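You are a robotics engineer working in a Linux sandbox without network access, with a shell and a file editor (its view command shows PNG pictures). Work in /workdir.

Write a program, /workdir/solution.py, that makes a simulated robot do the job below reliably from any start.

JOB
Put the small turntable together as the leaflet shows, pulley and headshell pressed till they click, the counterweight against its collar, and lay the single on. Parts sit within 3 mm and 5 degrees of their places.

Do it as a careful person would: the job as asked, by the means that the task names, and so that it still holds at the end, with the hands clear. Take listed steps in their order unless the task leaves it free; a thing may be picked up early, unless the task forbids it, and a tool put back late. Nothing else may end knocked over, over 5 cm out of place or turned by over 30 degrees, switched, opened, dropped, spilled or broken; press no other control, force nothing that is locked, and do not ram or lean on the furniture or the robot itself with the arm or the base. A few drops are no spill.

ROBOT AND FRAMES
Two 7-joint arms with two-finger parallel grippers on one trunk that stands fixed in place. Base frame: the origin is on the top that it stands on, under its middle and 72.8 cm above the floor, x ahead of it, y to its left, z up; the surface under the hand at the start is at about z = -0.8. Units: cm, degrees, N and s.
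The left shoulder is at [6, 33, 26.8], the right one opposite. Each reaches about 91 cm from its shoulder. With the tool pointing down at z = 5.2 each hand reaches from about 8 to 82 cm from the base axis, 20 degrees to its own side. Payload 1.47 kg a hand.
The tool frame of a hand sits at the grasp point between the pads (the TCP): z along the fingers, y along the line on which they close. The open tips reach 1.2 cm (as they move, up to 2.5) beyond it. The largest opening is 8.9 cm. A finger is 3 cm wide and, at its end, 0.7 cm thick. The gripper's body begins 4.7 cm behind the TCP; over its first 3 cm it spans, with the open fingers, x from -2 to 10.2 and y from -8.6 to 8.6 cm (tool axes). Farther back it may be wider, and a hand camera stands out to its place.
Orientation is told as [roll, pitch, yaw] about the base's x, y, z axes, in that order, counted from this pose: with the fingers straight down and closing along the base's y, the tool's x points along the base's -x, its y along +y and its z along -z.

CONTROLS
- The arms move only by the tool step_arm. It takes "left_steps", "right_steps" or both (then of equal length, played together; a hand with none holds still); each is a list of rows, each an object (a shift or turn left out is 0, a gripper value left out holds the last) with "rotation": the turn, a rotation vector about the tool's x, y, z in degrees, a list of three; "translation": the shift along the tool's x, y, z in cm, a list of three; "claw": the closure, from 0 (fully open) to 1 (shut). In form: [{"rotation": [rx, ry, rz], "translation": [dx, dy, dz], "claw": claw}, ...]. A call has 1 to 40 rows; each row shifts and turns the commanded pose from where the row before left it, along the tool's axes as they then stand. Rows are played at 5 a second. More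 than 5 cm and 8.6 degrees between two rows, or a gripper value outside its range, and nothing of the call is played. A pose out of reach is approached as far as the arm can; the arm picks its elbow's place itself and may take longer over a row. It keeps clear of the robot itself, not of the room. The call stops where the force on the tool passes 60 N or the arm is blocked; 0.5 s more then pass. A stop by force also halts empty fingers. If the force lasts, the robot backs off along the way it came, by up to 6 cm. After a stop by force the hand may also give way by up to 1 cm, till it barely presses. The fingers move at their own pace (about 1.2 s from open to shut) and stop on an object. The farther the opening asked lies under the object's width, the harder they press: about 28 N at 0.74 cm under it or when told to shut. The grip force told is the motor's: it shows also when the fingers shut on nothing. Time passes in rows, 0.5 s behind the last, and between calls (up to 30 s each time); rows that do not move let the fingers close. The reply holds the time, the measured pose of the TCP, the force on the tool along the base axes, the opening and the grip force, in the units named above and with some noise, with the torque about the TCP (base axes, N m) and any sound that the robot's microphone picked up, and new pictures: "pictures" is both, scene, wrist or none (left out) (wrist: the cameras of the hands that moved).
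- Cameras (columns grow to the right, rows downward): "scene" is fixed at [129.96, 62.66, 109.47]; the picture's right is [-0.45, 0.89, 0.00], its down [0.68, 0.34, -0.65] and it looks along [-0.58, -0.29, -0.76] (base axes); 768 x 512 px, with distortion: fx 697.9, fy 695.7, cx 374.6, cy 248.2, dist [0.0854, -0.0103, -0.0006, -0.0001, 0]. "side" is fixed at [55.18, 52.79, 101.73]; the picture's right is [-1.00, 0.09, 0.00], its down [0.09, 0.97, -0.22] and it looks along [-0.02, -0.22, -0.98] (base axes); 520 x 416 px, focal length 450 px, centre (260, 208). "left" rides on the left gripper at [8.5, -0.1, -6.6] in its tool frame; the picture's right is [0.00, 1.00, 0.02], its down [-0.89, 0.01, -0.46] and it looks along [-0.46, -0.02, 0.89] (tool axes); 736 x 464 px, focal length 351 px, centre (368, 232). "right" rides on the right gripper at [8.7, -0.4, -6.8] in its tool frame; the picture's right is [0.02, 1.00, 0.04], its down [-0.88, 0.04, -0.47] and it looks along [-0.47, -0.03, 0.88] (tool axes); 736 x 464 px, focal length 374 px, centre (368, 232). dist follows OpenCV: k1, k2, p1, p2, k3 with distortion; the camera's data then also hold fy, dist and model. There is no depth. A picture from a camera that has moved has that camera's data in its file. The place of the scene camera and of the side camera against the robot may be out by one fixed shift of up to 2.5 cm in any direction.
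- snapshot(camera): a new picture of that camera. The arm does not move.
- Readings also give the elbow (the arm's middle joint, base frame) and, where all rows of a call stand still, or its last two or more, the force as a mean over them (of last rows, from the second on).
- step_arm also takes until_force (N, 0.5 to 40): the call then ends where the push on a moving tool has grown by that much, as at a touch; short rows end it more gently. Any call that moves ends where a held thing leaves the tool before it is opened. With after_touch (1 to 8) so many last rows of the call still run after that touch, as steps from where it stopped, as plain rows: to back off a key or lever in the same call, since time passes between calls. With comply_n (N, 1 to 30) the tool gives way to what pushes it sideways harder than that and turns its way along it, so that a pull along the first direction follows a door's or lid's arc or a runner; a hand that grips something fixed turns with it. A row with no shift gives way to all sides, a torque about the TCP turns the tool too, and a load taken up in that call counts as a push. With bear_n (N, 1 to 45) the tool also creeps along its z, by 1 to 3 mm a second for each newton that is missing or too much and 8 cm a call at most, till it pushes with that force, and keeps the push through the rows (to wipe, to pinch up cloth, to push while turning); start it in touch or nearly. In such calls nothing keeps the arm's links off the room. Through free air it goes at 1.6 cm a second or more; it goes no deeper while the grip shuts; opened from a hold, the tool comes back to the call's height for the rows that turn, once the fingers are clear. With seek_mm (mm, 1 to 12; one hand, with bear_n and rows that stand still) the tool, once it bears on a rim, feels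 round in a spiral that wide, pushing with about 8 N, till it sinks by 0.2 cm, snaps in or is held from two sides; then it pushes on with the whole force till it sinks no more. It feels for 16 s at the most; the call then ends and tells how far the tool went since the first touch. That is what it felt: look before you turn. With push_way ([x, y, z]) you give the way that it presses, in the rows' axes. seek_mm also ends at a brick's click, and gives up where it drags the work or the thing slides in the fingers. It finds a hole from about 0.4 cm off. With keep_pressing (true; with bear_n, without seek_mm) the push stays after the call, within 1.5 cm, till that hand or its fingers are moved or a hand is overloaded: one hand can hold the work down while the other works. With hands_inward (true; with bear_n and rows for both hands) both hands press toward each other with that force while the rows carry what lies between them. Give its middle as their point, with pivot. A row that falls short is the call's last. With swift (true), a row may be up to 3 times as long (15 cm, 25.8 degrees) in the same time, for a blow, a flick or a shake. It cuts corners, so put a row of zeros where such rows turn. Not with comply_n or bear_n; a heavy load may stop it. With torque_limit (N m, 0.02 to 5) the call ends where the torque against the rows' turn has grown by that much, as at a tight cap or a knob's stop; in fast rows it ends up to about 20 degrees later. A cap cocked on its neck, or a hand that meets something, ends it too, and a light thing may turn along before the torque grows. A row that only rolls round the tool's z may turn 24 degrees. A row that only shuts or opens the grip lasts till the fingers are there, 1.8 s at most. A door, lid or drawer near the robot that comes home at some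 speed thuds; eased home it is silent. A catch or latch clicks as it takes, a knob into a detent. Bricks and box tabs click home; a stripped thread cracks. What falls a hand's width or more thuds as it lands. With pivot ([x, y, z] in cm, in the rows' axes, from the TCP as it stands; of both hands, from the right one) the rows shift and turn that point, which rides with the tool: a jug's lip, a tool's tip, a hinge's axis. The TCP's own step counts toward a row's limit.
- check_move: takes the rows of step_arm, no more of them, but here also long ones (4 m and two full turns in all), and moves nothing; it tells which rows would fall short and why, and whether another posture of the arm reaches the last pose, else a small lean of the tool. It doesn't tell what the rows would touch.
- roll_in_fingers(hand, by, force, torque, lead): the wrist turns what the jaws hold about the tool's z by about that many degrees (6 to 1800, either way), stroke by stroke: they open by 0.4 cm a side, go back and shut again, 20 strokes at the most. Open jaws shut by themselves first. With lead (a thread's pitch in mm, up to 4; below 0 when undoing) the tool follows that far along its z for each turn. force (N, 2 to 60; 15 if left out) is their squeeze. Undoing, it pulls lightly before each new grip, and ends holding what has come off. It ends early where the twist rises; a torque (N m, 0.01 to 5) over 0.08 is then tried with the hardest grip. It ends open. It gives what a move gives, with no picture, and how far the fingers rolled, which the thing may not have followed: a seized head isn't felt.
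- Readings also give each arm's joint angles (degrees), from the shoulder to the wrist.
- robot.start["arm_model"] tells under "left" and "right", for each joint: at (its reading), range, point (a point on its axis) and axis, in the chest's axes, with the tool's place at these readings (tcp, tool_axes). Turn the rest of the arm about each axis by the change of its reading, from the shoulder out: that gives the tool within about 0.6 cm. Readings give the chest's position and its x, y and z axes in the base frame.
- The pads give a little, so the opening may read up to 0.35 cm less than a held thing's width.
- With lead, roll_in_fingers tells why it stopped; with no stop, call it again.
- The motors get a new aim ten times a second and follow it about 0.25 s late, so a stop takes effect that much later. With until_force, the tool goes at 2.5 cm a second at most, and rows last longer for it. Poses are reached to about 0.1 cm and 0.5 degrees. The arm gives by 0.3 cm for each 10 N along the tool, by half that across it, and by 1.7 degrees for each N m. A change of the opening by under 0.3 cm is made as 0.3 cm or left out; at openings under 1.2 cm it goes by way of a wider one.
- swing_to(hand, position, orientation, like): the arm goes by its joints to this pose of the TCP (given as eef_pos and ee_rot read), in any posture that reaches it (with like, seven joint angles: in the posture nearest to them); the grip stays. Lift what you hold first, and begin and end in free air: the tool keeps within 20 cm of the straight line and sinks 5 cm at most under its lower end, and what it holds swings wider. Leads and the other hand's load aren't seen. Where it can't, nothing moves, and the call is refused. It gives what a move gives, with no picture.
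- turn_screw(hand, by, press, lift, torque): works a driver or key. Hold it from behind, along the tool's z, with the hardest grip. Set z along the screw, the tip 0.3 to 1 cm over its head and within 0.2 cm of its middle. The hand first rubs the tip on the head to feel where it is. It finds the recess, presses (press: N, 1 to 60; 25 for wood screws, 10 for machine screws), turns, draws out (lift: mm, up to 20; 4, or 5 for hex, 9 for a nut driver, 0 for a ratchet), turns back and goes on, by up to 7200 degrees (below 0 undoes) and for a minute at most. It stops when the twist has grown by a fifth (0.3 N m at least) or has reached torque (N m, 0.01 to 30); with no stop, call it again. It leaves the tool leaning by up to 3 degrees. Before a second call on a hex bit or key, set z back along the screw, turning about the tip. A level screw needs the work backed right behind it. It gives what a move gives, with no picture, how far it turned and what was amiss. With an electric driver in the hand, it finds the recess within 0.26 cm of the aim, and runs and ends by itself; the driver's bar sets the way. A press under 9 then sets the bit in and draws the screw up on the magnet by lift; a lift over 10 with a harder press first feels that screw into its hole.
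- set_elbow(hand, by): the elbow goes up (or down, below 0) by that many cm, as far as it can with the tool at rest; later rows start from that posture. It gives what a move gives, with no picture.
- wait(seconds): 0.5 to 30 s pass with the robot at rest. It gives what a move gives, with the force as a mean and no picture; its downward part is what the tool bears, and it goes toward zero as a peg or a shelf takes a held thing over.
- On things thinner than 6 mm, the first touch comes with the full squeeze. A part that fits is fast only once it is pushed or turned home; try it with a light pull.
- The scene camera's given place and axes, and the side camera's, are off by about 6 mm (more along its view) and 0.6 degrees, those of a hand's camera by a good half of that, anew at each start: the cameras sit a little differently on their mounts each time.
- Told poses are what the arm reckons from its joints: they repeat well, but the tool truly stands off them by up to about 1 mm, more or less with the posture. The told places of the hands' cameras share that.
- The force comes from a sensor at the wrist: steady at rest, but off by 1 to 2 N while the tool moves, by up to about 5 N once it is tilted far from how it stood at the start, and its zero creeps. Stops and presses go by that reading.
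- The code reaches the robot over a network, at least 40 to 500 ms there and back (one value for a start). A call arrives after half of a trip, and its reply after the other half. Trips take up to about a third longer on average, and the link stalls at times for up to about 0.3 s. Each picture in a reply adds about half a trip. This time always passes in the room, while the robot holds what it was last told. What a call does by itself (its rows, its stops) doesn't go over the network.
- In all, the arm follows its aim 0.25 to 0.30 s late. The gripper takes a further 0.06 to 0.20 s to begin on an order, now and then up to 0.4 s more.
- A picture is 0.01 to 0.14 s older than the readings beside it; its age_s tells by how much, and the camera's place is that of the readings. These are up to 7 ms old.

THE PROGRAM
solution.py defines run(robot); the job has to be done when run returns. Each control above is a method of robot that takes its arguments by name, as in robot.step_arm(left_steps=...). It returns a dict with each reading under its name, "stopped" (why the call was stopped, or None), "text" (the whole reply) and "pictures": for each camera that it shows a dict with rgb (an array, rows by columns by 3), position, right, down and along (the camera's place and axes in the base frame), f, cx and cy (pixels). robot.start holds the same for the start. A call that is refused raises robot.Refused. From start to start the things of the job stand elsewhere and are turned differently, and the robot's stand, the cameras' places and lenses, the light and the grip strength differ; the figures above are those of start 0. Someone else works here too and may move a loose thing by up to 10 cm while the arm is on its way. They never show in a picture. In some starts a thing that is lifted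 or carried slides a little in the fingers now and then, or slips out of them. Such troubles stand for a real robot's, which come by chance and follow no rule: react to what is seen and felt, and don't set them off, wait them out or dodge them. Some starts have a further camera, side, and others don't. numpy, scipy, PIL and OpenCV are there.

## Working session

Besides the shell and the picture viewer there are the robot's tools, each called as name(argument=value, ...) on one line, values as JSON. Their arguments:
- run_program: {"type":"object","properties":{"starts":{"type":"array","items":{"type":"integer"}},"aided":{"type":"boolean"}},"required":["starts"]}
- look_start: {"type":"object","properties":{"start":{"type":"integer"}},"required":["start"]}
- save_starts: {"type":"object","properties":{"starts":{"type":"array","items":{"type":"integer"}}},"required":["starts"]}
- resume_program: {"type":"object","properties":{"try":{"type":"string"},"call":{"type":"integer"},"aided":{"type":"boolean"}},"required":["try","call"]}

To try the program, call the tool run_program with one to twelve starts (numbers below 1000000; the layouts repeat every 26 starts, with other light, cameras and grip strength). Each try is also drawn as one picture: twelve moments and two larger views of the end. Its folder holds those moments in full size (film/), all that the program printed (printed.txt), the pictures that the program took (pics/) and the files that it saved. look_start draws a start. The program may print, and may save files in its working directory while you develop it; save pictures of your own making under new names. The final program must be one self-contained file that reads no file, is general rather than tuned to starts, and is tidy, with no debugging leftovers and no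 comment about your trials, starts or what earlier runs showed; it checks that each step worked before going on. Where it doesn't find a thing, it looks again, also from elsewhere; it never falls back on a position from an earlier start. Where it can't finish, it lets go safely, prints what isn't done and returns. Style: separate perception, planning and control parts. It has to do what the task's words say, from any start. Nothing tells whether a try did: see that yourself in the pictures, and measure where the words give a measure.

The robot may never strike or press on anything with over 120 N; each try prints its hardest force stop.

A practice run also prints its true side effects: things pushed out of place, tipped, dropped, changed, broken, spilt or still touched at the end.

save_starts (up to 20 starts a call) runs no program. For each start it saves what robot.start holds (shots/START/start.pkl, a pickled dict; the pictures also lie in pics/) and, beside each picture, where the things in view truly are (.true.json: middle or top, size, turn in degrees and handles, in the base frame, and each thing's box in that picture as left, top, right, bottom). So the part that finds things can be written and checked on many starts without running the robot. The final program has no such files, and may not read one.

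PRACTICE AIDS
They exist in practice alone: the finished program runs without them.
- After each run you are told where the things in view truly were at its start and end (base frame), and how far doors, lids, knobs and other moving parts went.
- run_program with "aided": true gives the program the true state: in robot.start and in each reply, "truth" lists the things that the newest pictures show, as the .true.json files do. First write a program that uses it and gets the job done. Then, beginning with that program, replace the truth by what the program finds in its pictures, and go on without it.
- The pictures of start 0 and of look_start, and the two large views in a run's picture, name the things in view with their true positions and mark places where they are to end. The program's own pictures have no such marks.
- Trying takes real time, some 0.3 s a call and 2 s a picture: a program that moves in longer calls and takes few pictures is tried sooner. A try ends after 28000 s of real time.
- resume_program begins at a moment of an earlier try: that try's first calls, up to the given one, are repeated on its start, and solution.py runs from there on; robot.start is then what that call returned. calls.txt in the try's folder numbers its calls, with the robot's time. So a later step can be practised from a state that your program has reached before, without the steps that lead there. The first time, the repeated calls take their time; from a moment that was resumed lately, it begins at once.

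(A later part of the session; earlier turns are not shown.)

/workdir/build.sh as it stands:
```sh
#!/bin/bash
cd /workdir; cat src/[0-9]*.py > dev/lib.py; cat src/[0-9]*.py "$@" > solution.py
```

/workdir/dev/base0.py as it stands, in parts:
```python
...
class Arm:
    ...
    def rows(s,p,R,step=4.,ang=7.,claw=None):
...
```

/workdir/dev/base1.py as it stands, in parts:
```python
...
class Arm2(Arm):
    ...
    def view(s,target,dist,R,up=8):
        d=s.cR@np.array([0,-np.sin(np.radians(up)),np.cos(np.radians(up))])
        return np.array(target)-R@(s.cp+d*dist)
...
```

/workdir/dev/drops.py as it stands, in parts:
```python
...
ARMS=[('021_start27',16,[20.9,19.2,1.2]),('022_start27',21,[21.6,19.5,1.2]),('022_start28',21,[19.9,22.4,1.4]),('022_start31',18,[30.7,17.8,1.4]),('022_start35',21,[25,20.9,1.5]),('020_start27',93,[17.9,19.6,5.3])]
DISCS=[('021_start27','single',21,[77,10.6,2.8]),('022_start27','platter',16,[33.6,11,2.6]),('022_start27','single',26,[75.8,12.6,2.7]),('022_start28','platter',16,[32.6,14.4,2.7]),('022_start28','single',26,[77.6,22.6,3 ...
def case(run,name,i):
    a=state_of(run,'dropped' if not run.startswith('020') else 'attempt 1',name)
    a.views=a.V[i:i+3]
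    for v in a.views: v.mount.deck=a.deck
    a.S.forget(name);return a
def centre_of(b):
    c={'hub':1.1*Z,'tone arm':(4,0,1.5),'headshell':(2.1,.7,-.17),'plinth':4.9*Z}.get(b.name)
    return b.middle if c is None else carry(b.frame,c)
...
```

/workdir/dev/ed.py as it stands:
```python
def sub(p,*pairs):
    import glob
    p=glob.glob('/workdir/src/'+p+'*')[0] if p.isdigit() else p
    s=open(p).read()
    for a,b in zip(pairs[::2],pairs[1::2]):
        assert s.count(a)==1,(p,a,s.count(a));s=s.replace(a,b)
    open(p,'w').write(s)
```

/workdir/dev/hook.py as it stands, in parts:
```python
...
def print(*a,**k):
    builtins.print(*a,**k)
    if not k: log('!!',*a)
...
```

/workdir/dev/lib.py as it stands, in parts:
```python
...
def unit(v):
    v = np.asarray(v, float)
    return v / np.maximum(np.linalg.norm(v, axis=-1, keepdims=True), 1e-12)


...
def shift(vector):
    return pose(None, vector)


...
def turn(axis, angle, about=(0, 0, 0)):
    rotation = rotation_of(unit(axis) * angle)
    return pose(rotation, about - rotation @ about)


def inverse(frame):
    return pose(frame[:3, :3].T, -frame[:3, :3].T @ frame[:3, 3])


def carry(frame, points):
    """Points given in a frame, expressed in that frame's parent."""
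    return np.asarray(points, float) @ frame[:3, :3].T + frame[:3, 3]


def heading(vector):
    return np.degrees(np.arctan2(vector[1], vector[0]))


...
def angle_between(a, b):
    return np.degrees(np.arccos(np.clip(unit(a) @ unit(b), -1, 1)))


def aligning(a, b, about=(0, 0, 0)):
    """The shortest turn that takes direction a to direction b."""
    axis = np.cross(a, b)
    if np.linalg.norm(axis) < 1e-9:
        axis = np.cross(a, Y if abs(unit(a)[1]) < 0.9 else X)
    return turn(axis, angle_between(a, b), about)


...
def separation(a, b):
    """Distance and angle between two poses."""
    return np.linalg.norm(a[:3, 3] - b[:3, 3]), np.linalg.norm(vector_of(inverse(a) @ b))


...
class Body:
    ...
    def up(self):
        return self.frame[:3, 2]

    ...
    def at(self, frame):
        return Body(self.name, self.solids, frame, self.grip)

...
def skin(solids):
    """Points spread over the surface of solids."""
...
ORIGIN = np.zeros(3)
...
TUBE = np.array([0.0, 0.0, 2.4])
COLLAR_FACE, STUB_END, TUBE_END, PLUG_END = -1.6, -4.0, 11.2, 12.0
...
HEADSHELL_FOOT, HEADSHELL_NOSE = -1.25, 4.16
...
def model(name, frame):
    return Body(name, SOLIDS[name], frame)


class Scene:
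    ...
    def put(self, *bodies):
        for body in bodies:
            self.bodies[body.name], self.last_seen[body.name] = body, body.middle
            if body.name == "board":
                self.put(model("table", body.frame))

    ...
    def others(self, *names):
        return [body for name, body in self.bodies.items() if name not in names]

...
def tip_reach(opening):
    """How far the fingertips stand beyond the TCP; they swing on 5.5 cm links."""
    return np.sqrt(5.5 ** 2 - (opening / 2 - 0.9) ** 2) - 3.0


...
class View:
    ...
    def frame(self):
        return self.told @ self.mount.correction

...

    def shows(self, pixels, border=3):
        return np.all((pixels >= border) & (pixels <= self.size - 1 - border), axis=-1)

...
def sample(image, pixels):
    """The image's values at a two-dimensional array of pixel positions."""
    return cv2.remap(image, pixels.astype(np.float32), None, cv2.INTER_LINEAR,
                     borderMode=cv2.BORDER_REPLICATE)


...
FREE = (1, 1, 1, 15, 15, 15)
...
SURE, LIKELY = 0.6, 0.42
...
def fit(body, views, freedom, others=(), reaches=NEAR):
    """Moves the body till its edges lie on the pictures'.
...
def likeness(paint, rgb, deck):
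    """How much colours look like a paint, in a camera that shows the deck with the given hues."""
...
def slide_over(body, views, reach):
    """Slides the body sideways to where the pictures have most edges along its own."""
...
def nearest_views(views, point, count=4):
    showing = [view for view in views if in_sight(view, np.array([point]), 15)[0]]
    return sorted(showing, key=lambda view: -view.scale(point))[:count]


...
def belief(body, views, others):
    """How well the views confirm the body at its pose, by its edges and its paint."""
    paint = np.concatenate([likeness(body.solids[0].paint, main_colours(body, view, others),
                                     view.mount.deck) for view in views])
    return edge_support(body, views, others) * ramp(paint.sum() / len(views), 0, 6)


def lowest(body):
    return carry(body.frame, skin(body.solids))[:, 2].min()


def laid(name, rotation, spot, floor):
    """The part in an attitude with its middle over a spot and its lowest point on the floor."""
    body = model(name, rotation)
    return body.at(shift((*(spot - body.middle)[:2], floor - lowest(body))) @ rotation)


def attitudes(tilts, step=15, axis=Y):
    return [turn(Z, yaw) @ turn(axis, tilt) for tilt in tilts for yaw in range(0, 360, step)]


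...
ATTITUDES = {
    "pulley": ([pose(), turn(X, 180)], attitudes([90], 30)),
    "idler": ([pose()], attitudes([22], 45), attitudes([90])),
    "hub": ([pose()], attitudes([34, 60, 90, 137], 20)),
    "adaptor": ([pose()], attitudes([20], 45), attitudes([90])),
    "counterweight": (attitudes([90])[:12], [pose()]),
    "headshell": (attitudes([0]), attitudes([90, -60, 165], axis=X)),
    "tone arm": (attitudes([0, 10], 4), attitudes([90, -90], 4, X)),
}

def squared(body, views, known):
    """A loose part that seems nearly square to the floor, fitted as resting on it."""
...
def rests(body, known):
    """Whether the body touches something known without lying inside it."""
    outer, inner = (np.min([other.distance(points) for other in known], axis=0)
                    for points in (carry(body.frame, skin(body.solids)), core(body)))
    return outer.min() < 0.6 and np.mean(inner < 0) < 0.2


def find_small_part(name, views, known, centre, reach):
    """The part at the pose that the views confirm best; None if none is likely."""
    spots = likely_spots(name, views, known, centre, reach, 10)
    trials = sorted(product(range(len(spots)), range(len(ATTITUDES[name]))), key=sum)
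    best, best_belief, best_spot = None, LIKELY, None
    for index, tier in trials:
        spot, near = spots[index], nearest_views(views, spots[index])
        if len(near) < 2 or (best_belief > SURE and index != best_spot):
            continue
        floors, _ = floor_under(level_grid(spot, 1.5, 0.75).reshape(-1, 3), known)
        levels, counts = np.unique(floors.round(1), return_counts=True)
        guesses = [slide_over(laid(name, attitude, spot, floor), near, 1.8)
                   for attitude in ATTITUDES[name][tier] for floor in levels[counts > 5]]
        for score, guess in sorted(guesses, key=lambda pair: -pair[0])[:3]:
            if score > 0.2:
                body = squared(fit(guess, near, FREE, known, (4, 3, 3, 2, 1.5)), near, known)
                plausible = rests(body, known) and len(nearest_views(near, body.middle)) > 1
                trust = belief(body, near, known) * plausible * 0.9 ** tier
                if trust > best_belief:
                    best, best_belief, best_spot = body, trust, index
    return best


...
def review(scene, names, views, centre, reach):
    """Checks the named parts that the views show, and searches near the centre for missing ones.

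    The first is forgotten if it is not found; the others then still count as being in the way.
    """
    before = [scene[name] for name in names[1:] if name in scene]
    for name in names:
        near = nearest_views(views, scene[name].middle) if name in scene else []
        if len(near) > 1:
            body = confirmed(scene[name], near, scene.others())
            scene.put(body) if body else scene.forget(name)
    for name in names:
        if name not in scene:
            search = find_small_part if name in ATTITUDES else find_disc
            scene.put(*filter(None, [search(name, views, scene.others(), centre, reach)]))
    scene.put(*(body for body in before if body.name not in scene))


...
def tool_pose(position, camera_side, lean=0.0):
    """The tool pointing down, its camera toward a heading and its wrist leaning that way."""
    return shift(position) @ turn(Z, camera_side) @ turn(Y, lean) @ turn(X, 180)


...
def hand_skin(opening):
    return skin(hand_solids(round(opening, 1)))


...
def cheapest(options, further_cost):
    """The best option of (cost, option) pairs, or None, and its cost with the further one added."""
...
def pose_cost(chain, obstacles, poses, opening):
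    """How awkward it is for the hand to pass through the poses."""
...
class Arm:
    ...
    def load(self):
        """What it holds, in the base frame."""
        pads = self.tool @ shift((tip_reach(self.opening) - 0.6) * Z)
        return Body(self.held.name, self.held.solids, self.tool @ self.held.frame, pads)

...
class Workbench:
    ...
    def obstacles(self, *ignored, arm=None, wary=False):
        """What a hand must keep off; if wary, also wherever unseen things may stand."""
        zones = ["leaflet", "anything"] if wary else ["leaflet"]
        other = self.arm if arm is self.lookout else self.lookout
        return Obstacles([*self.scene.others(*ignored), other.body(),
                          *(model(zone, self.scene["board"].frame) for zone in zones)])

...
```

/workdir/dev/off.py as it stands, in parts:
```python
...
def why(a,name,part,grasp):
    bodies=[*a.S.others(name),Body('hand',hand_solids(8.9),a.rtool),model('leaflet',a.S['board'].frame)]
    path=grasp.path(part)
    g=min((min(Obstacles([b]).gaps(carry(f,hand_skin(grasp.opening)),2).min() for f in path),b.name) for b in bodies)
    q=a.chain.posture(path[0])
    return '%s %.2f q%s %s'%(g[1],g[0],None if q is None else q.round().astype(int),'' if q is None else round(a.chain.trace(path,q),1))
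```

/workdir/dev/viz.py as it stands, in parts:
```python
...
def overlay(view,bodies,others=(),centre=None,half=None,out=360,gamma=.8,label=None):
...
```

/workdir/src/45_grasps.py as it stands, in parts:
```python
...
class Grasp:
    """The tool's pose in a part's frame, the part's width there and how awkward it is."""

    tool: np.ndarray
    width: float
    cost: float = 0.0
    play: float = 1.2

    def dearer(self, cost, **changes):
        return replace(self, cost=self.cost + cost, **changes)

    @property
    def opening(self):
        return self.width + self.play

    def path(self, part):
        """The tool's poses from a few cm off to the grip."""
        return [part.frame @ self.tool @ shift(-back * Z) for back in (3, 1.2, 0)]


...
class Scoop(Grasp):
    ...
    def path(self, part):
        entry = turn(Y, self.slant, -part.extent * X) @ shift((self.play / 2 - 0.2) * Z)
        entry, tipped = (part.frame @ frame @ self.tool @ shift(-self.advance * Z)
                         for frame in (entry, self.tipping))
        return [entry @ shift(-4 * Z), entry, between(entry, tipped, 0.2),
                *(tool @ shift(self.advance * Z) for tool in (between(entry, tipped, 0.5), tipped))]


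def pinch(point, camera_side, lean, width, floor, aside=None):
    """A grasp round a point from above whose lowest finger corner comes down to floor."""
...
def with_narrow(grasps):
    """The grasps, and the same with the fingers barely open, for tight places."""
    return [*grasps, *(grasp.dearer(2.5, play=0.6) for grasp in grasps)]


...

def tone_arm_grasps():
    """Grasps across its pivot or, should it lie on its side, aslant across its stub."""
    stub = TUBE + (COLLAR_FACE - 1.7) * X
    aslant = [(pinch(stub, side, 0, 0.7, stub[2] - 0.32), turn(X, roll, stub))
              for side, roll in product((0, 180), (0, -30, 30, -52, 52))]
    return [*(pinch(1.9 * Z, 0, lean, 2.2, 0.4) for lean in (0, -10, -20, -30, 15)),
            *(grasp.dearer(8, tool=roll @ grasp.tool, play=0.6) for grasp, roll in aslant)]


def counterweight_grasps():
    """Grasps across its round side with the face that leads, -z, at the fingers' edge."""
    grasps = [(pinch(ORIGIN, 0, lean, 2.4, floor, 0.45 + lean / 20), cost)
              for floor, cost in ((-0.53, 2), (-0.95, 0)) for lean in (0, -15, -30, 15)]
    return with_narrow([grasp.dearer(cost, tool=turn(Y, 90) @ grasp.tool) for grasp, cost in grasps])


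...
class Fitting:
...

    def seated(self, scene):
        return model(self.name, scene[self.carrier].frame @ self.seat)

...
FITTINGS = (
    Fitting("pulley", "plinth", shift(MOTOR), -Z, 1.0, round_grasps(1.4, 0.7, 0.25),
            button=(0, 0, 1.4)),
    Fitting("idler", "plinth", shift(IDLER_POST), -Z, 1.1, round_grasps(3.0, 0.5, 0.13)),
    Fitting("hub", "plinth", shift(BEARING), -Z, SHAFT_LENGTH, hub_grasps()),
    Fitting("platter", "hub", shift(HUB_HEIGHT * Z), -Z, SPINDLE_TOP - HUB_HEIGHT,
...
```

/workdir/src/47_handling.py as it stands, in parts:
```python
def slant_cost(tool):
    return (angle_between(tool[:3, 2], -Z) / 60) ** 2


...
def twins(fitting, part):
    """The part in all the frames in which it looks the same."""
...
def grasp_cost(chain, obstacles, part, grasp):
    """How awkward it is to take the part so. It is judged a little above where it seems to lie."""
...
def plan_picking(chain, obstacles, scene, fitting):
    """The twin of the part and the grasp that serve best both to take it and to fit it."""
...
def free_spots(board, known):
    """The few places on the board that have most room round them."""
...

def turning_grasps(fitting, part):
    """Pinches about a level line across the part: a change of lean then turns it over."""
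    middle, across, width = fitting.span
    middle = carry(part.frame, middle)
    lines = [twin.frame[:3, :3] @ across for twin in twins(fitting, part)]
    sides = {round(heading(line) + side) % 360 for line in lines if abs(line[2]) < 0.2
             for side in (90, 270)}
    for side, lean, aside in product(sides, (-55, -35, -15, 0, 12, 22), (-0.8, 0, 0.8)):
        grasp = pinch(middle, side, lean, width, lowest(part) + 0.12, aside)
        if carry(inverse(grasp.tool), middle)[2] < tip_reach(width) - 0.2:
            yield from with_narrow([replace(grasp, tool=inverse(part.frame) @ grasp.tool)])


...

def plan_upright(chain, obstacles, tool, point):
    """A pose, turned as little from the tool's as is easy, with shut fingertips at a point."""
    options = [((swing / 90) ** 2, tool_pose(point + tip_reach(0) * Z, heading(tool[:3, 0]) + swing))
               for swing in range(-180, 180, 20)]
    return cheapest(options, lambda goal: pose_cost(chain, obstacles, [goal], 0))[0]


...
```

View /tmp/v.png

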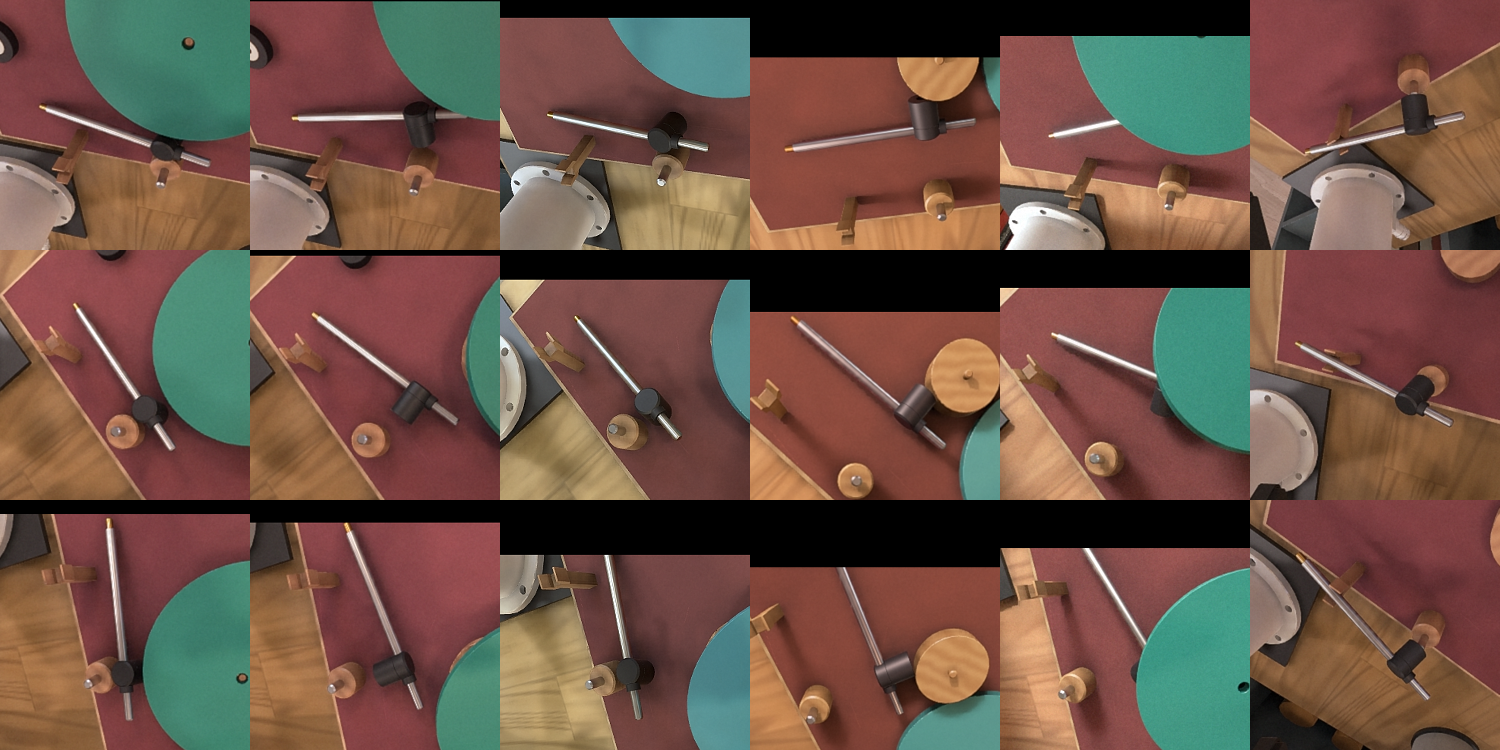

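```bash
cd /workdir && cat dev/ed.py && cat > /tmp/e.py <<'E'
exec(open('/workdir/dev/ed.py').read())
sub('20','''    def shows(self, pixels, border=3):''','''    def rays(self, pixels):
        """The directions in which a hand's camera sees pixels."""
        flat = (pixels - self.centre) / self.focal
        return unit(flat @ self.frame[:3, :2].T + self.frame[:3, 2])

    def shows(self, pixels, border=3):''')
sub('32','''    "tone arm": (attitudes([0, 10], 4), attitudes([90, -90], 4, X)),
''','',
'''def find_small_part(name, views, known, centre, reach):''','''def likeliest(guesses, views, known, count):
    """Fits the guesses that slide best onto the pictures; gives the best, and the belief in it."""
    slid = sorted((slide_over(guess, views, 1.8) for guess in guesses), key=lambda pair: -pair[0])
    best, best_belief = None, 0
    for score, guess in slid[:count]:
        if score > 0.2:
            body = squared(fit(guess, views, FREE, known, (4, 3, 3, 2, 1.5)), views, known)
            plausible = rests(body, known) and len(nearest_views(views, body.middle)) > 1
            trust = belief(body, views, known) * plausible
            if trust > best_belief:
                best, best_belief = body, trust
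    return best, best_belief


def find_small_part(name, views, known, centre, reach):''',
'''        guesses = [slide_over(laid(name, attitude, spot, floor), near, 1.8)
                   for attitude in ATTITUDES[name][tier] for floor in levels[counts > 5]]
        for score, guess in sorted(guesses, key=lambda pair: -pair[0])[:3]:
            if score > 0.2:
                body = squared(fit(guess, near, FREE, known, (4, 3, 3, 2, 1.5)), near, known)
                plausible = rests(body, known) and len(nearest_views(near, body.middle)) > 1
                trust = belief(body, near, known) * plausible * 0.9 ** tier
                if trust > best_belief:
                    best, best_belief, best_spot = body, trust, index
    return best
''','''        body, trust = likeliest([laid(name, attitude, spot, floor) for floor in levels[counts > 5]
                                 for attitude in ATTITUDES[name][tier]], near, known, 3)
        if trust * 0.9 ** tier > best_belief:
            best, best_belief, best_spot = body, trust * 0.9 ** tier, index
    return best


def tube_sightings(view, size):
    """Rays to both ends of each long straight edge that sets out from something black."""
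    grey = cv2.cvtColor(view.rgb, cv2.COLOR_RGB2GRAY)
    lines = cv2.createLineSegmentDetector().detect(grey)[0].reshape(-1, 2, 2)
    lines = np.r_[lines, lines[:, ::-1]]
    spans = lines[:, 1] - lines[:, 0]
    black = cv2.blur(likeness("black", view.smooth, view.mount.deck), (int(size) | 1,) * 2)
    rooted = sample(black, lines[None, :, 0] - size * unit(spans))[0] > 0.4
    return view.rays(lines[rooted & (np.linalg.norm(spans, axis=1) > 3 * size)])


def find_tone_arm(name, views, known, centre, reach):
    """The tone arm, however it lies, from where two views agree on its tube."""
    sightings = [(view.eye, rays) for view in views
                 for rays in tube_sightings(view, view.focal[0] / (view.eye - centre)[2])]
    tubes = []
    for (eye, rays), (other_eye, other_rays) in combinations(sightings, 2):
        normal = np.cross(*other_rays)
        root, end = eye + rays * ((other_eye - eye) @ normal / (rays @ normal + 1e-12))[:, None]
        if (np.linalg.norm(np.cross(root - other_eye, other_rays[0])) < 1
                and 3 < np.linalg.norm(end - root) < TUBE_END
                and np.all(np.abs(root - centre) < (reach, reach, 12))):
            tube = shift(root) @ aligning(X, end - root)
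            if all(np.any(np.array(separation(tube, other)) > (0.5, 2)) for other in tubes):
                tubes.append(tube)
    fits = [likeliest([model(name, tube @ turn(X, roll) @ shift(-TUBE - 1.1 * X))
                       for roll in range(0, 360, 30)], nearest_views(views, tube[:3, 3]), known, 2)
            for tube in tubes]
    return max([(None, LIKELY), *fits], key=lambda pair: pair[1])[0]
''')
sub('34','''            search = find_small_part if name in ATTITUDES else find_disc
''','''            search = (find_small_part if name in ATTITUDES else
                      find_tone_arm if name == "tone arm" else find_disc)
''')
E
python3 /tmp/e.py && ./build.sh dev/dbg.py dev/hook.py && cat > /tmp/a.py <<'E'
exec(open('/workdir/dev/drops.py').read())
import lib
R={}
_l=lib.likeliest;L=[]
def lk(*a):
    r=_l(*a);L.append(round(r[1],2));return r
lib.likeliest=lk
for run,n,i,c in [(r,'tone arm',i,c) for r,i,c in ARMS] if sys.argv[1]=='a' else DISCS:
    a=case(run,n,i);t=time.time();L.clear()
    b=(find_tone_arm if n=='tone arm' else find_disc)(n,a.views,a.S.others(),np.array(c)*(1,1,0)+(2,-2,0),16)
    print(run,n,'%.0fs'%(time.time()-t),b and (centre_of(b)-c,'tilt %.0f'%angle_between(b.up,Z),'%.2f'%belief(b,a.views,a.S.others())),sorted(map(float,L))[::-1][:12],len(L))
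    R[run,n]=b and b.frame
pickle.dump(R,open('/tmp/found_%s.pkl'%sys.argv[1],'wb'))
E
export OMP_NUM_THREADS=1 OPENBLAS_NUM_THREADS=1; python3 /tmp/a.py a > /tmp/o1 2>&1 & python3 /tmp/a.py d; wait; cat /tmp/o1
```

```text
def sub(p,*pairs):
    import glob
    p=glob.glob('/workdir/src/'+p+'*')[0] if p.isdigit() else p
    s=open(p).read()
    for a,b in zip(pairs[::2],pairs[1::2]):
        assert s.count(a)==1,(p,a,s.count(a));s=s.replace(a,b)
    open(p,'w').write(s)
021_start27 single 1s (array([-0.03,  0.04, -0.14]), 'tilt 16', '0.86') [] 0
022_start27 platter 0s (array([0.05, 0.07, 0.01]), 'tilt 14', '0.93') [] 0
022_start27 single 1s (array([-0.03,  0.01, -0.03]), 'tilt 15', '0.86') [] 0
022_start28 platter 0s (array([-0.01, -0.03, -0.15]), 'tilt 14', '0.92') [] 0
022_start28 single 1s (array([ 0.02, -0.07, -0.27]), 'tilt 18', '0.84') [] 0
022_start31 single 0s (array([ 0.05, -0.08, -0.  ]), 'tilt 15', '0.81') [] 0
022_start35 platter 0s (array([ 0.01, -0.03,  0.04]), 'tilt 16', '0.92') [] 0
022_start35 single 0s (array([-0.03,  0.01, -0.12]), 'tilt 18', '0.83') [] 0
021_start27 tone arm 5s (array([0.09, 0.05, 0.04]), 'tilt 11', '0.50') [0.5, 0.49, 0.44, 0.34, 0.32, 0.3, 0.29, 0.27, 0.23, 0.0, 0.0, 0.0] 17
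022_start27 tone arm 7s (array([ 0.08,  0.07, -0.09]), 'tilt 90', '0.52') [0.52, 0.52, 0.5, 0.5, 0.49, 0.49, 0.43, 0.34, 0.33, 0.32, 0.31, 0.29] 33
022_start28 tone arm 5s (array([ 0.03,  0.01, -0.29]), 'tilt 12', '0.60') [0.6, 0.4, 0.3, 0.0, 0.0, 0.0, 0.0, 0.0, 0.0, 0.0, 0.0, 0.0] 12
022_start31 tone arm 5s (array([ 0.04, -0.05, -0.01]), 'tilt 90', '0.55') [0.55, 0.55, 0.5, 0.39, 0.24, 0.23, 0.16, 0.0, 0.0, 0.0, 0.0, 0.0] 16
022_start35 tone arm 2s None [0.21, 0.0, 0.0, 0.0] 4
020_start27 tone arm 7s (array([ 0.05,  0.04, -0.06]), 'tilt 35', '0.73') [0.73, 0.72, 0.44, 0.41, 0.34, 0.34, 0.32, 0.3, 0.29, 0.28, 0.28, 0.0] 17
```

```bash
cd /workdir && cat > /tmp/b.py <<'E'
exec(open('/workdir/dev/drops.py').read())
R=pickle.load(open('/tmp/found_a.pkl','rb'));rows=[]
for run,i,c in (ARMS[1],ARMS[3]):
    a=case(run,'tone arm',i);b=model('tone arm',R[run,'tone arm']);rows.append(np.hstack([overlay(v,[b],a.S.others(),c,9,440) for v in a.views]))
cv2.imwrite('/tmp/v.png',np.vstack(rows))
E
python3 /tmp/b.py; sed -n 1,400p src/40_kinematics.py | grep -n "def \|^class " ; sed -n '/^class Obstacles/,$p' src/40_kinematics.py
```

```text
6:def tool_pose(position, camera_side, lean=0.0):
11:class Chain:
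19:    def __init__(self, start, hand):
28:    def forward(self, joints):
38:    def links(self, joints):
44:    def solve(self, goal, seed, moving=ELBOW_UP):
58:    def posture(self, goal):
71:    def strain(self, joints):
81:    def trace(self, poses, joints):
91:    def steady_stretch(self, poses, joints):
101:def hand_skin(opening):
105:class Obstacles:
108:    def __init__(self, bodies):
115:    def gaps(self, points, enough):
125:    def crowding(self, points, poses):
131:def spaced(corners, pace, spin):
145:def sweeps(chain, start, goal):
166:def plan_route(chain, joints, start, goal, riders, obstacles, margin=3.0):
class Obstacles:
    """The solids that the hand and its load have to keep off."""

    def __init__(self, bodies):
        placed = [(solid, body.frame @ solid.frame) for body in bodies for solid in body.solids
                  if not isinstance(solid, Spot)]
        self.solids = [(solid, inverse(frame)) for solid, frame in placed]
        self.centres = np.array([frame[:3, 3] for _, frame in placed])
        self.extents = np.array([np.abs(frame[:3, :3]) @ solid.half for solid, frame in placed])

    def gaps(self, points, enough):
        """The distance from the points to each solid, cut off at enough."""
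        low, high = points.min(0) - enough, points.max(0) + enough
        near = np.all((self.centres + self.extents > low) & (self.centres - self.extents < high), 1)
        gaps = np.full(len(self.solids), float(enough))
        for index in np.flatnonzero(near):
            solid, unframe = self.solids[index]
            gaps[index] = min(enough, solid.distance(carry(unframe, points)).min())
        return gaps

    def crowding(self, points, poses):
        """Grows as points that ride through the poses come near things; infinite if they touch."""
        gaps = np.min([self.gaps(carry(frame, points), 0.8) for frame in poses], axis=0)
        return np.inf if gaps.min() < 0.03 else 3 * ((1 - gaps / 0.8) ** 2).sum()


def spaced(corners, pace, spin):
    """Poses along the corners that speed up and slow down, at most pace and spin apart."""
    lengths = [max(np.divide(separation(a, b), (pace, spin))) + 1e-9
               for a, b in zip(corners, corners[1:])]
    marks = np.r_[0, np.cumsum(lengths)]
    speeds = np.array([1 / 3])
    while speeds.sum() < marks[-1]:
        ramp = np.arange(1, len(speeds) + 2) / 3
        speeds = np.minimum(1, np.minimum(ramp, ramp[::-1]))
    places = np.interp(np.cumsum(speeds) / speeds.sum() * marks[-1], marks, range(len(corners)))
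    legs = np.minimum(places.astype(int), len(corners) - 2)
    return [between(corners[leg], corners[leg + 1], at - leg) for leg, at in zip(legs, places)]


def sweeps(chain, start, goal):
    """Ways between two poses: straight with a short or long turn, and along the joints' arcs."""
    x, y, z, w = Rotation.from_matrix((goal @ inverse(start))[:3, :3]).as_quat()
    short = wrapped(2 * heading((w, z)))
    tilted = turn(Z, -short, goal[:3, 3]) @ goal
    for angle in (short, short - 360 * np.sign(short)):
        distance, tilt = separation(start, tilted)
        shares = np.linspace(0, 1, 2 + int(max(distance / 2.5, (abs(angle) + tilt) / 10)))
        for early in (0, 1, -1):
            poses = []
            for share in shares:
                lead = early * min(share, 1 - share)
                frame = turn(Z, (share + lead) * angle) @ between(start, tilted, share - lead)
                poses.append(pose(frame[:3, :3], between(start, goal, share)[:3, 3]))
            yield poses
    ends = [chain.posture(frame) for frame in (start, goal)]
    if all(joints is not None for joints in ends):
        count = 3 + int(np.abs(ends[0] - ends[1]).max() / 3)
        yield [start, *(chain.forward(j)[0] for j in np.linspace(*ends, count)[1:-1]), goal]


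def plan_route(chain, joints, start, goal, riders, obstacles, margin=3.0):
    """Corner poses of a way to the goal, raised till the riding points clear everything."""
    needed = np.min([obstacles.gaps(carry(end, riders), margin) for end in (start, goal)], 0) - 0.1
    best, best_cost = None, np.inf
    for sweep in sweeps(chain, start, goal):
        lowest = min(start[2, 3], goal[2, 3])
        for height in lowest + np.array([0, 2, 4, 7, 10, 14, 19, 25]):
            poses = [shift(max(height - frame[2, 3], 0) * Z) @ frame for frame in sweep]
            if all((obstacles.gaps(carry(f, riders), margin) >= needed).all() for f in poses):
                strain = chain.trace([*poses[1:], goal], joints)
                if strain + len(poses) / 10 < best_cost:
                    best, best_cost = [*poses, goal], strain + len(poses) / 10
                if strain < 1.5:
                    return best
    if best is None and margin > 1:
        return plan_route(chain, joints, start, goal, riders, obstacles, margin / 2)
    return best
```

View /tmp/v.png

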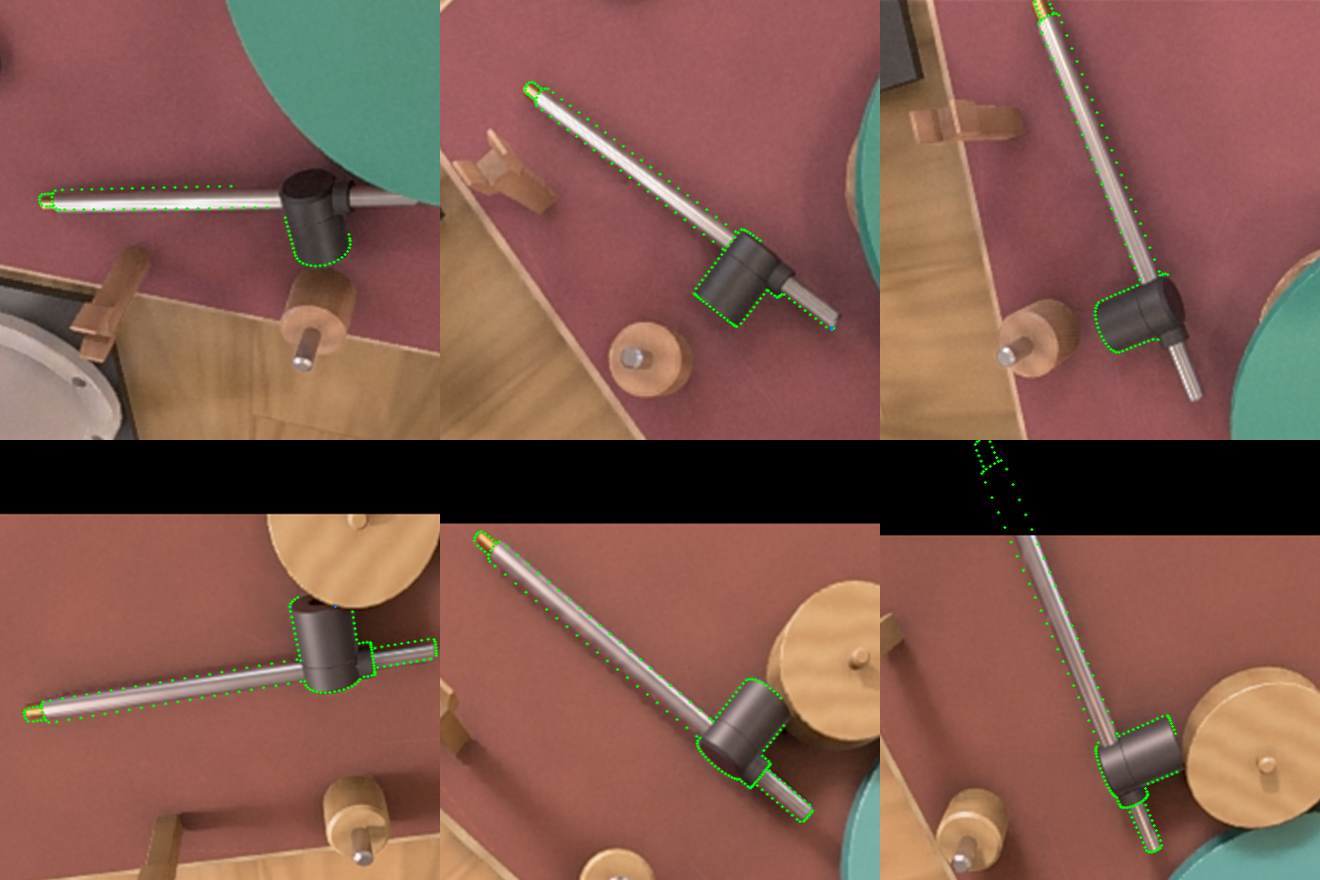

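```bash
cd /workdir && cat > /tmp/e.py <<'E'
exec(open('/workdir/dev/ed.py').read())
s=open('/workdir/src/45_grasps.py').read()
i=s.index('def tone_arm_grasps');j=s.index('def counterweight_grasps')
s=s[:i]+'''def tone_arm_grasps():
    """Grasps across its pivot, with the camera over the tube."""
    return [pinch(1.9 * Z, 0, lean, 2.2, 0.4) for lean in (0, -10, -20, -30, 15)]


'''+s[j:]
i=s.index('    @property\n    def span');j=s.index('    def seated')
s=s[:i]+s[j:]
open('/workdir/src/45_grasps.py','w').write(s)
s=open('/workdir/src/47_handling.py').read()
i=s.index('def turning_grasps');j=s.index('def plan_upright')
s=s[:i]+'''def crosswise_pinches(fitting, part):
    """Pinches about a level line across a small part: a change of lean then turns it over."""
    middle, across, width = part.middle, Y, fitting.grasps[0].width
    if part.name == "headshell":
        middle, across, width = carry(part.frame, HEADSHELL_NOSE / 2 * X), X, HEADSHELL_NOSE
    lines = [twin.frame[:3, :3] @ across for twin in twins(fitting, part)]
    sides = {round(heading(line) + side) % 360 for line in lines if abs(line[2]) < 0.2
             for side in (90, 270)}
    grasps = [pinch(middle, side, lean, width, lowest(part) + 0.12, aside)
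              for side, lean, aside in product(sides, (-55, -35, -15, 0, 12, 22), (-0.8, 0, 0.8))]
    return [grasp for grasp in grasps
            if carry(inverse(grasp.tool), middle)[2] < tip_reach(width) - 0.2]


def tube_pinches(part):
    """Pinches across the tone arm's tube or stub: a roll about the tube then stands it up."""
    along, grasps = part.frame[:3, 0], []
    for place, side, roll, depth in product((-3.3, 3, 5.5, 8), (0, 180), range(-30, 31, 15),
                                            (0.7, 0.4)):
        point = carry(part.frame, TUBE + place * X)
        grasp = pinch(point, heading(along) + side, 0, 0.75, point[2] - depth)
        grasps.append(grasp.dearer(abs(place - 3) / 5, tool=turn(along, roll, point) @ grasp.tool))
    return grasps


def turning_means(fitting, part):
    """Grasps of a part that lies amiss, and tilts of the hand with which it may be laid down."""
    if part.name == "tone arm":
        grasps, leans, rolls = tube_pinches(part), (-20, 0, 20), range(-60, 61, 15)
    else:
        grasps, leans, rolls = crosswise_pinches(fitting, part), (-60, -45, -20, 0, 22), [0]
    return (with_narrow([replace(grasp, tool=inverse(part.frame) @ grasp.tool) for grasp in grasps]),
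            [turn(X, roll) @ tool_pose(ORIGIN, 0, lean) for lean, roll in product(leans, rolls)])


def plan_turning(chain, obstacles, scene, fitting):
    """A grasp of a part that lies amiss, and a tool pose that lays it down better, in the open."""
    if fitting.is_disc:
        return None
    part = scene[fitting.name]
    grasps, tilts = turning_means(fitting, part)
    spots = free_spots(scene["board"], scene.others(part.name))

    def laying(grasp, tilt, spot=ORIGIN, side=0):
        tool = turn(Z, side) @ tilts[tilt]
        turned = part.at(tool @ inverse(grasp.tool))
        bottom = min(lowest(turned), carry(tool, hand_skin(grasp.opening))[:, 2].min())
        move = shift(spot - (*turned.middle[:2], bottom - 0.3))
        return move @ tool, turned.at(move @ turned.frame)

    def shortcoming(grasp, tilt):
        tool, turned = laying(grasp, tilt)
        amiss = abs(angle_between(turned.up, Z) - angle_between(fitting.seat[:3, 2], Z))
        return grasp.cost + slant_cost(tool) / 2 + amiss / 5 + 3 * lowest(turned)

    def awkwardness(laid_down):
        tool, turned = laid_down
        crowding = obstacles.crowding(skin(part.solids), [shift(0.5 * Z) @ turned.frame])
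        return crowding + pose_cost(chain, obstacles, [tool, tool @ shift(-4 * Z)], grasp.opening)

    @lru_cache(maxsize=None)
    def place(grasp, tilt):
        return cheapest([(rank, laying(grasp, tilt, spot, side)) for rank, spot in enumerate(spots)
                         for side in range(0, 360, 30)], awkwardness)

    def effort(option):
        cost = grasp_cost(chain, obstacles, part, option[0])
        return cost if cost == np.inf else (cost + place(*option)[1]) / 4

    options = [min(((shortcoming(grasp, tilt), (grasp, tilt)) for tilt in range(len(tilts))),
                   key=lambda pair: pair[0]) for grasp in grasps]
    best, _ = cheapest(options, effort)
    return best and (best[0], place(*best)[0][0])


'''+s[j:]
open('/workdir/src/47_handling.py','w').write(s)
E
python3 /tmp/e.py && ./build.sh dev/dbg.py dev/hook.py && cat > /tmp/c.py <<'E'
exec(open('/workdir/dev/drops.py').read())
R=pickle.load(open('/tmp/found_%s.pkl'%sys.argv[1],'rb'));F={f.name:f for f in FITTINGS}
for (run,n),fr in R.items():
    if fr is None: continue
    a=case(run,n,0);S=a.S;t=time.time()
    for f in FITTINGS:
        if f.name==n: break
        S.put(f.seated(S))
    S.put(model(n,fr));o=a.obst(n)
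    p=plan_picking(a.chain,o,S,F[n])
    print(run,n,'pick',p and (F[n].grasps.index(p[1]),'slant %.0f'%angle_between((p[0].frame@p[1].tool)[:3,2],-Z),'entry %.0f'%angle_between(p[1].path(p[0])[0][:3,2],-Z),'end %.0f'%angle_between(p[1].path(p[0])[-1][:3,2],-Z),'%.1f'%grasp_cost(a.chain,o,*p)),'%.0fs'%(time.time()-t),flush=True)
    if not p and n=='tone arm':
        p=plan_turning(a.chain,o,S,F[n])
        print('   turn',p and (p[0].tool[:3,3],p[0].play,'slant %.0f -> %.0f'%(angle_between((fr@p[0].tool)[:3,2],-Z),angle_between(p[1][:3,2],-Z)),'amiss %.0f'%angle_between((p[1]@inverse(p[0].tool))[:3,2],Z),p[1][:3,3]),'%.0fs'%(time.time()-t),flush=True)
E
export OMP_NUM_THREADS=1 OPENBLAS_NUM_THREADS=1; python3 /tmp/c.py a > /tmp/o1 2>&1 & python3 /tmp/c.py d; wait; cat /tmp/o1
```

```text
021_start27 single pick (0, 'slant 85', 'entry 51', 'end 70', '0.1') 3s
022_start27 platter pick (0, 'slant 81', 'entry 47', 'end 66', '0.5') 4s
022_start27 single pick (0, 'slant 91', 'entry 58', 'end 77', '3.3') 8s
022_start28 platter pick (4, 'slant 82', 'entry 48', 'end 68', '1.8') 8s
022_start28 single pick (5, 'slant 83', 'entry 43', 'end 62', '2.5') 5s
022_start31 single pick None 4s
022_start35 platter pick (0, 'slant 82', 'entry 49', 'end 68', '0.0') 4s
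022_start35 single pick (0, 'slant 85', 'entry 52', 'end 71', '0.2') 5s
021_start27 tone arm pick None 0s
Traceback (most recent call last):
  File "/tmp/c.py", line 13, in <module>
    p=plan_turning(a.chain,o,S,F[n])
  File "/workdir/dev/lib.py", line 1667, in plan_turning
    best, _ = cheapest(options, effort)
              ~~~~~~~~^^^^^^^^^^^^^^^^^
  File "/workdir/dev/lib.py", line 1308, in cheapest
    cost += further_cost(option)
            ~~~~~~~~~~~~^^^^^^^^
  File "/workdir/dev/lib.py", line 1663, in effort
    return cost if cost == np.inf else (cost + place(*option)[1]) / 4
                                               ~~~~~^^^^^^^^^
  File "/workdir/dev/lib.py", line 1658, in place
    return cheapest([(rank, laying(grasp, tilt, spot, side)) for rank, spot in enumerate(spots)
  File "/workdir/dev/lib.py", line 1308, in cheapest
    cost += further_cost(option)
            ~~~~~~~~~~~~^^^^^^^^
  File "/workdir/dev/lib.py", line 1654, in awkwardness
    return crowding + pose_cost(chain, obstacles, [tool, tool @ shift(-4 * Z)], grasp.opening)
                                                                                ^^^^^
NameError: name 'grasp' is not defined. Did you mean: 'Grasp'?
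```

```bash
cd /workdir && cat > /tmp/e.py <<'E'
exec(open('/workdir/dev/ed.py').read())
sub('47','''    def awkwardness(laid_down):
        tool, turned = laid_down
''','''    def awkwardness(grasp, tool, turned):
''','''for side in range(0, 360, 30)], awkwardness)''','''for side in range(0, 360, 30)], lambda pair: awkwardness(grasp, *pair))''')
E
python3 /tmp/e.py && ./build.sh dev/dbg.py dev/hook.py && cat > /tmp/d.py <<'E'
exec(open('/workdir/dev/drops.py').read())
R=pickle.load(open('/tmp/found_d.pkl','rb'));F={f.name:f for f in FITTINGS}
run,n='022_start31','single'
a=case(run,n,0);S=a.S
for f in FITTINGS[:-1]: S.put(f.seated(S))
S.put(model(n,R[run,n]));o=a.obst(n);print(S[n].position,S[n].up,S['plinth'].position,S['board'].position)
for part in twins(F[n],S[n])[::4]:
    print('%.0f'%heading(part.frame[:3,0]),' | '.join(why(a,n,part,F[n].grasps[k]) for k in (0,1,4)))
E
export OMP_NUM_THREADS=1 OPENBLAS_NUM_THREADS=1; python3 /tmp/c.py a > /tmp/o1 2>&1 & python3 /tmp/d.py; wait; cat /tmp/o1
```

```text
[80.57 14.12  2.71] [-0.26 -0.    0.97] [58.54 12.61  0.46] [59.58 17.47  0.43]
1 plinth -2.04 q[  23   41    0  113 -150   47 -104] 0.7 | plinth -2.05 q[  21   39    0  110 -146   35 -109] 0.6 | plinth -2.04 q[  23   41    0  113 -150   47   76] 0.7
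21 plinth -2.05 q[  32   47    0  102 -115   52 -115] 0.0 | plinth -2.05 q[  29   44    0  101 -111   43 -121] 0.0 | leaflet -3.14 q[  32   47    0  102 -115   52   65] 0.0
41 leaflet -4.16 q[  37   58    0   80  -86   62 -126] 0.0 | leaflet -2.35 q[  35   54    0   82  -82   55 -131] 0.0 | leaflet -5.95 q[ 37  58   0  80 -86  62  54] 0.0
61 leaflet -5.98 qNone  | leaflet -5.73 q[  38   77    0   38  -60   75 -143] inf | leaflet -6.00 qNone 
81 leaflet -6.00 qNone  | leaflet -5.99 qNone  | leaflet -6.00 qNone 
100 leaflet -6.00 qNone  | leaflet -5.99 qNone  | leaflet -6.00 qNone 
120 leaflet -5.99 qNone  | leaflet -5.63 qNone  | leaflet -5.89 qNone 
140 leaflet -4.88 qNone  | leaflet -3.59 qNone  | leaflet -1.84 qNone 
160 leaflet -0.85 qNone  | leaflet 0.06 qNone  | board 0.19 qNone 
-179 board -0.08 qNone  | board 0.04 qNone  | board -0.08 qNone 
-159 board -0.03 qNone  | board 0.01 qNone  | board -0.03 qNone 
-139 board 0.44 qNone  | board 0.60 qNone  | board 0.44 qNone 
-119 board 1.10 qNone  | board 1.01 qNone  | board 1.10 qNone 
-99 board 0.16 qNone  | board 0.30 qNone  | board -0.23 qNone 
-80 board -0.71 q[ -8  60   0  69  71  63 -48] 0.0 | board -0.51 q[ -6  56   0  73  66  56 -44] 0.0 | board -0.71 q[ -8  60   0  69  71  63 132] 0.0
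-60 table -0.63 q[ -4  47   0  96 100  49 -63] 0.0 | board -0.42 q[ -1  45   0  96  95  41 -57] 0.0 | plinth -2.04 q[ -4  47   0  96 100  49 117] 0.0
-40 plinth -1.91 q[  3  41   0 109 136  43 -78] 0.2 | plinth -1.66 q[  6  39   0 107 132  33 -73] 0.1 | plinth -2.04 q[  3  41   0 109 136  43 102] 0.2
-20 plinth -2.05 qNone  | plinth -2.05 qNone  | plinth -2.05 qNone 
021_start27 tone arm pick None 0s
   turn (array([ 2.7 , -1.02,  3.82]), 1.2, 'slant 30 -> 30', 'amiss 10', array([48.03, 31.05,  4.14])) 2s
022_start27 tone arm pick None 0s
   turn (array([2.88, 2.  , 2.94]), 1.2, 'slant 15 -> 60', 'amiss 15', array([50.69, 32.35,  4.09])) 3s
022_start28 tone arm pick None 0s
   turn (array([ 2.67, -0.72,  3.99]), 1.2, 'slant 29 -> 36', 'amiss 10', array([46.53, 35.02,  4.97])) 2s
022_start31 tone arm pick None 0s
   turn (array([ 2.92, -1.8 ,  3.44]), 1.2, 'slant 30 -> 60', 'amiss 1', array([64.14, 30.46,  4.13])) 2s
020_start27 tone arm pick (3, 'slant 38', 'entry 38', 'end 38', '1.0') 0s
```

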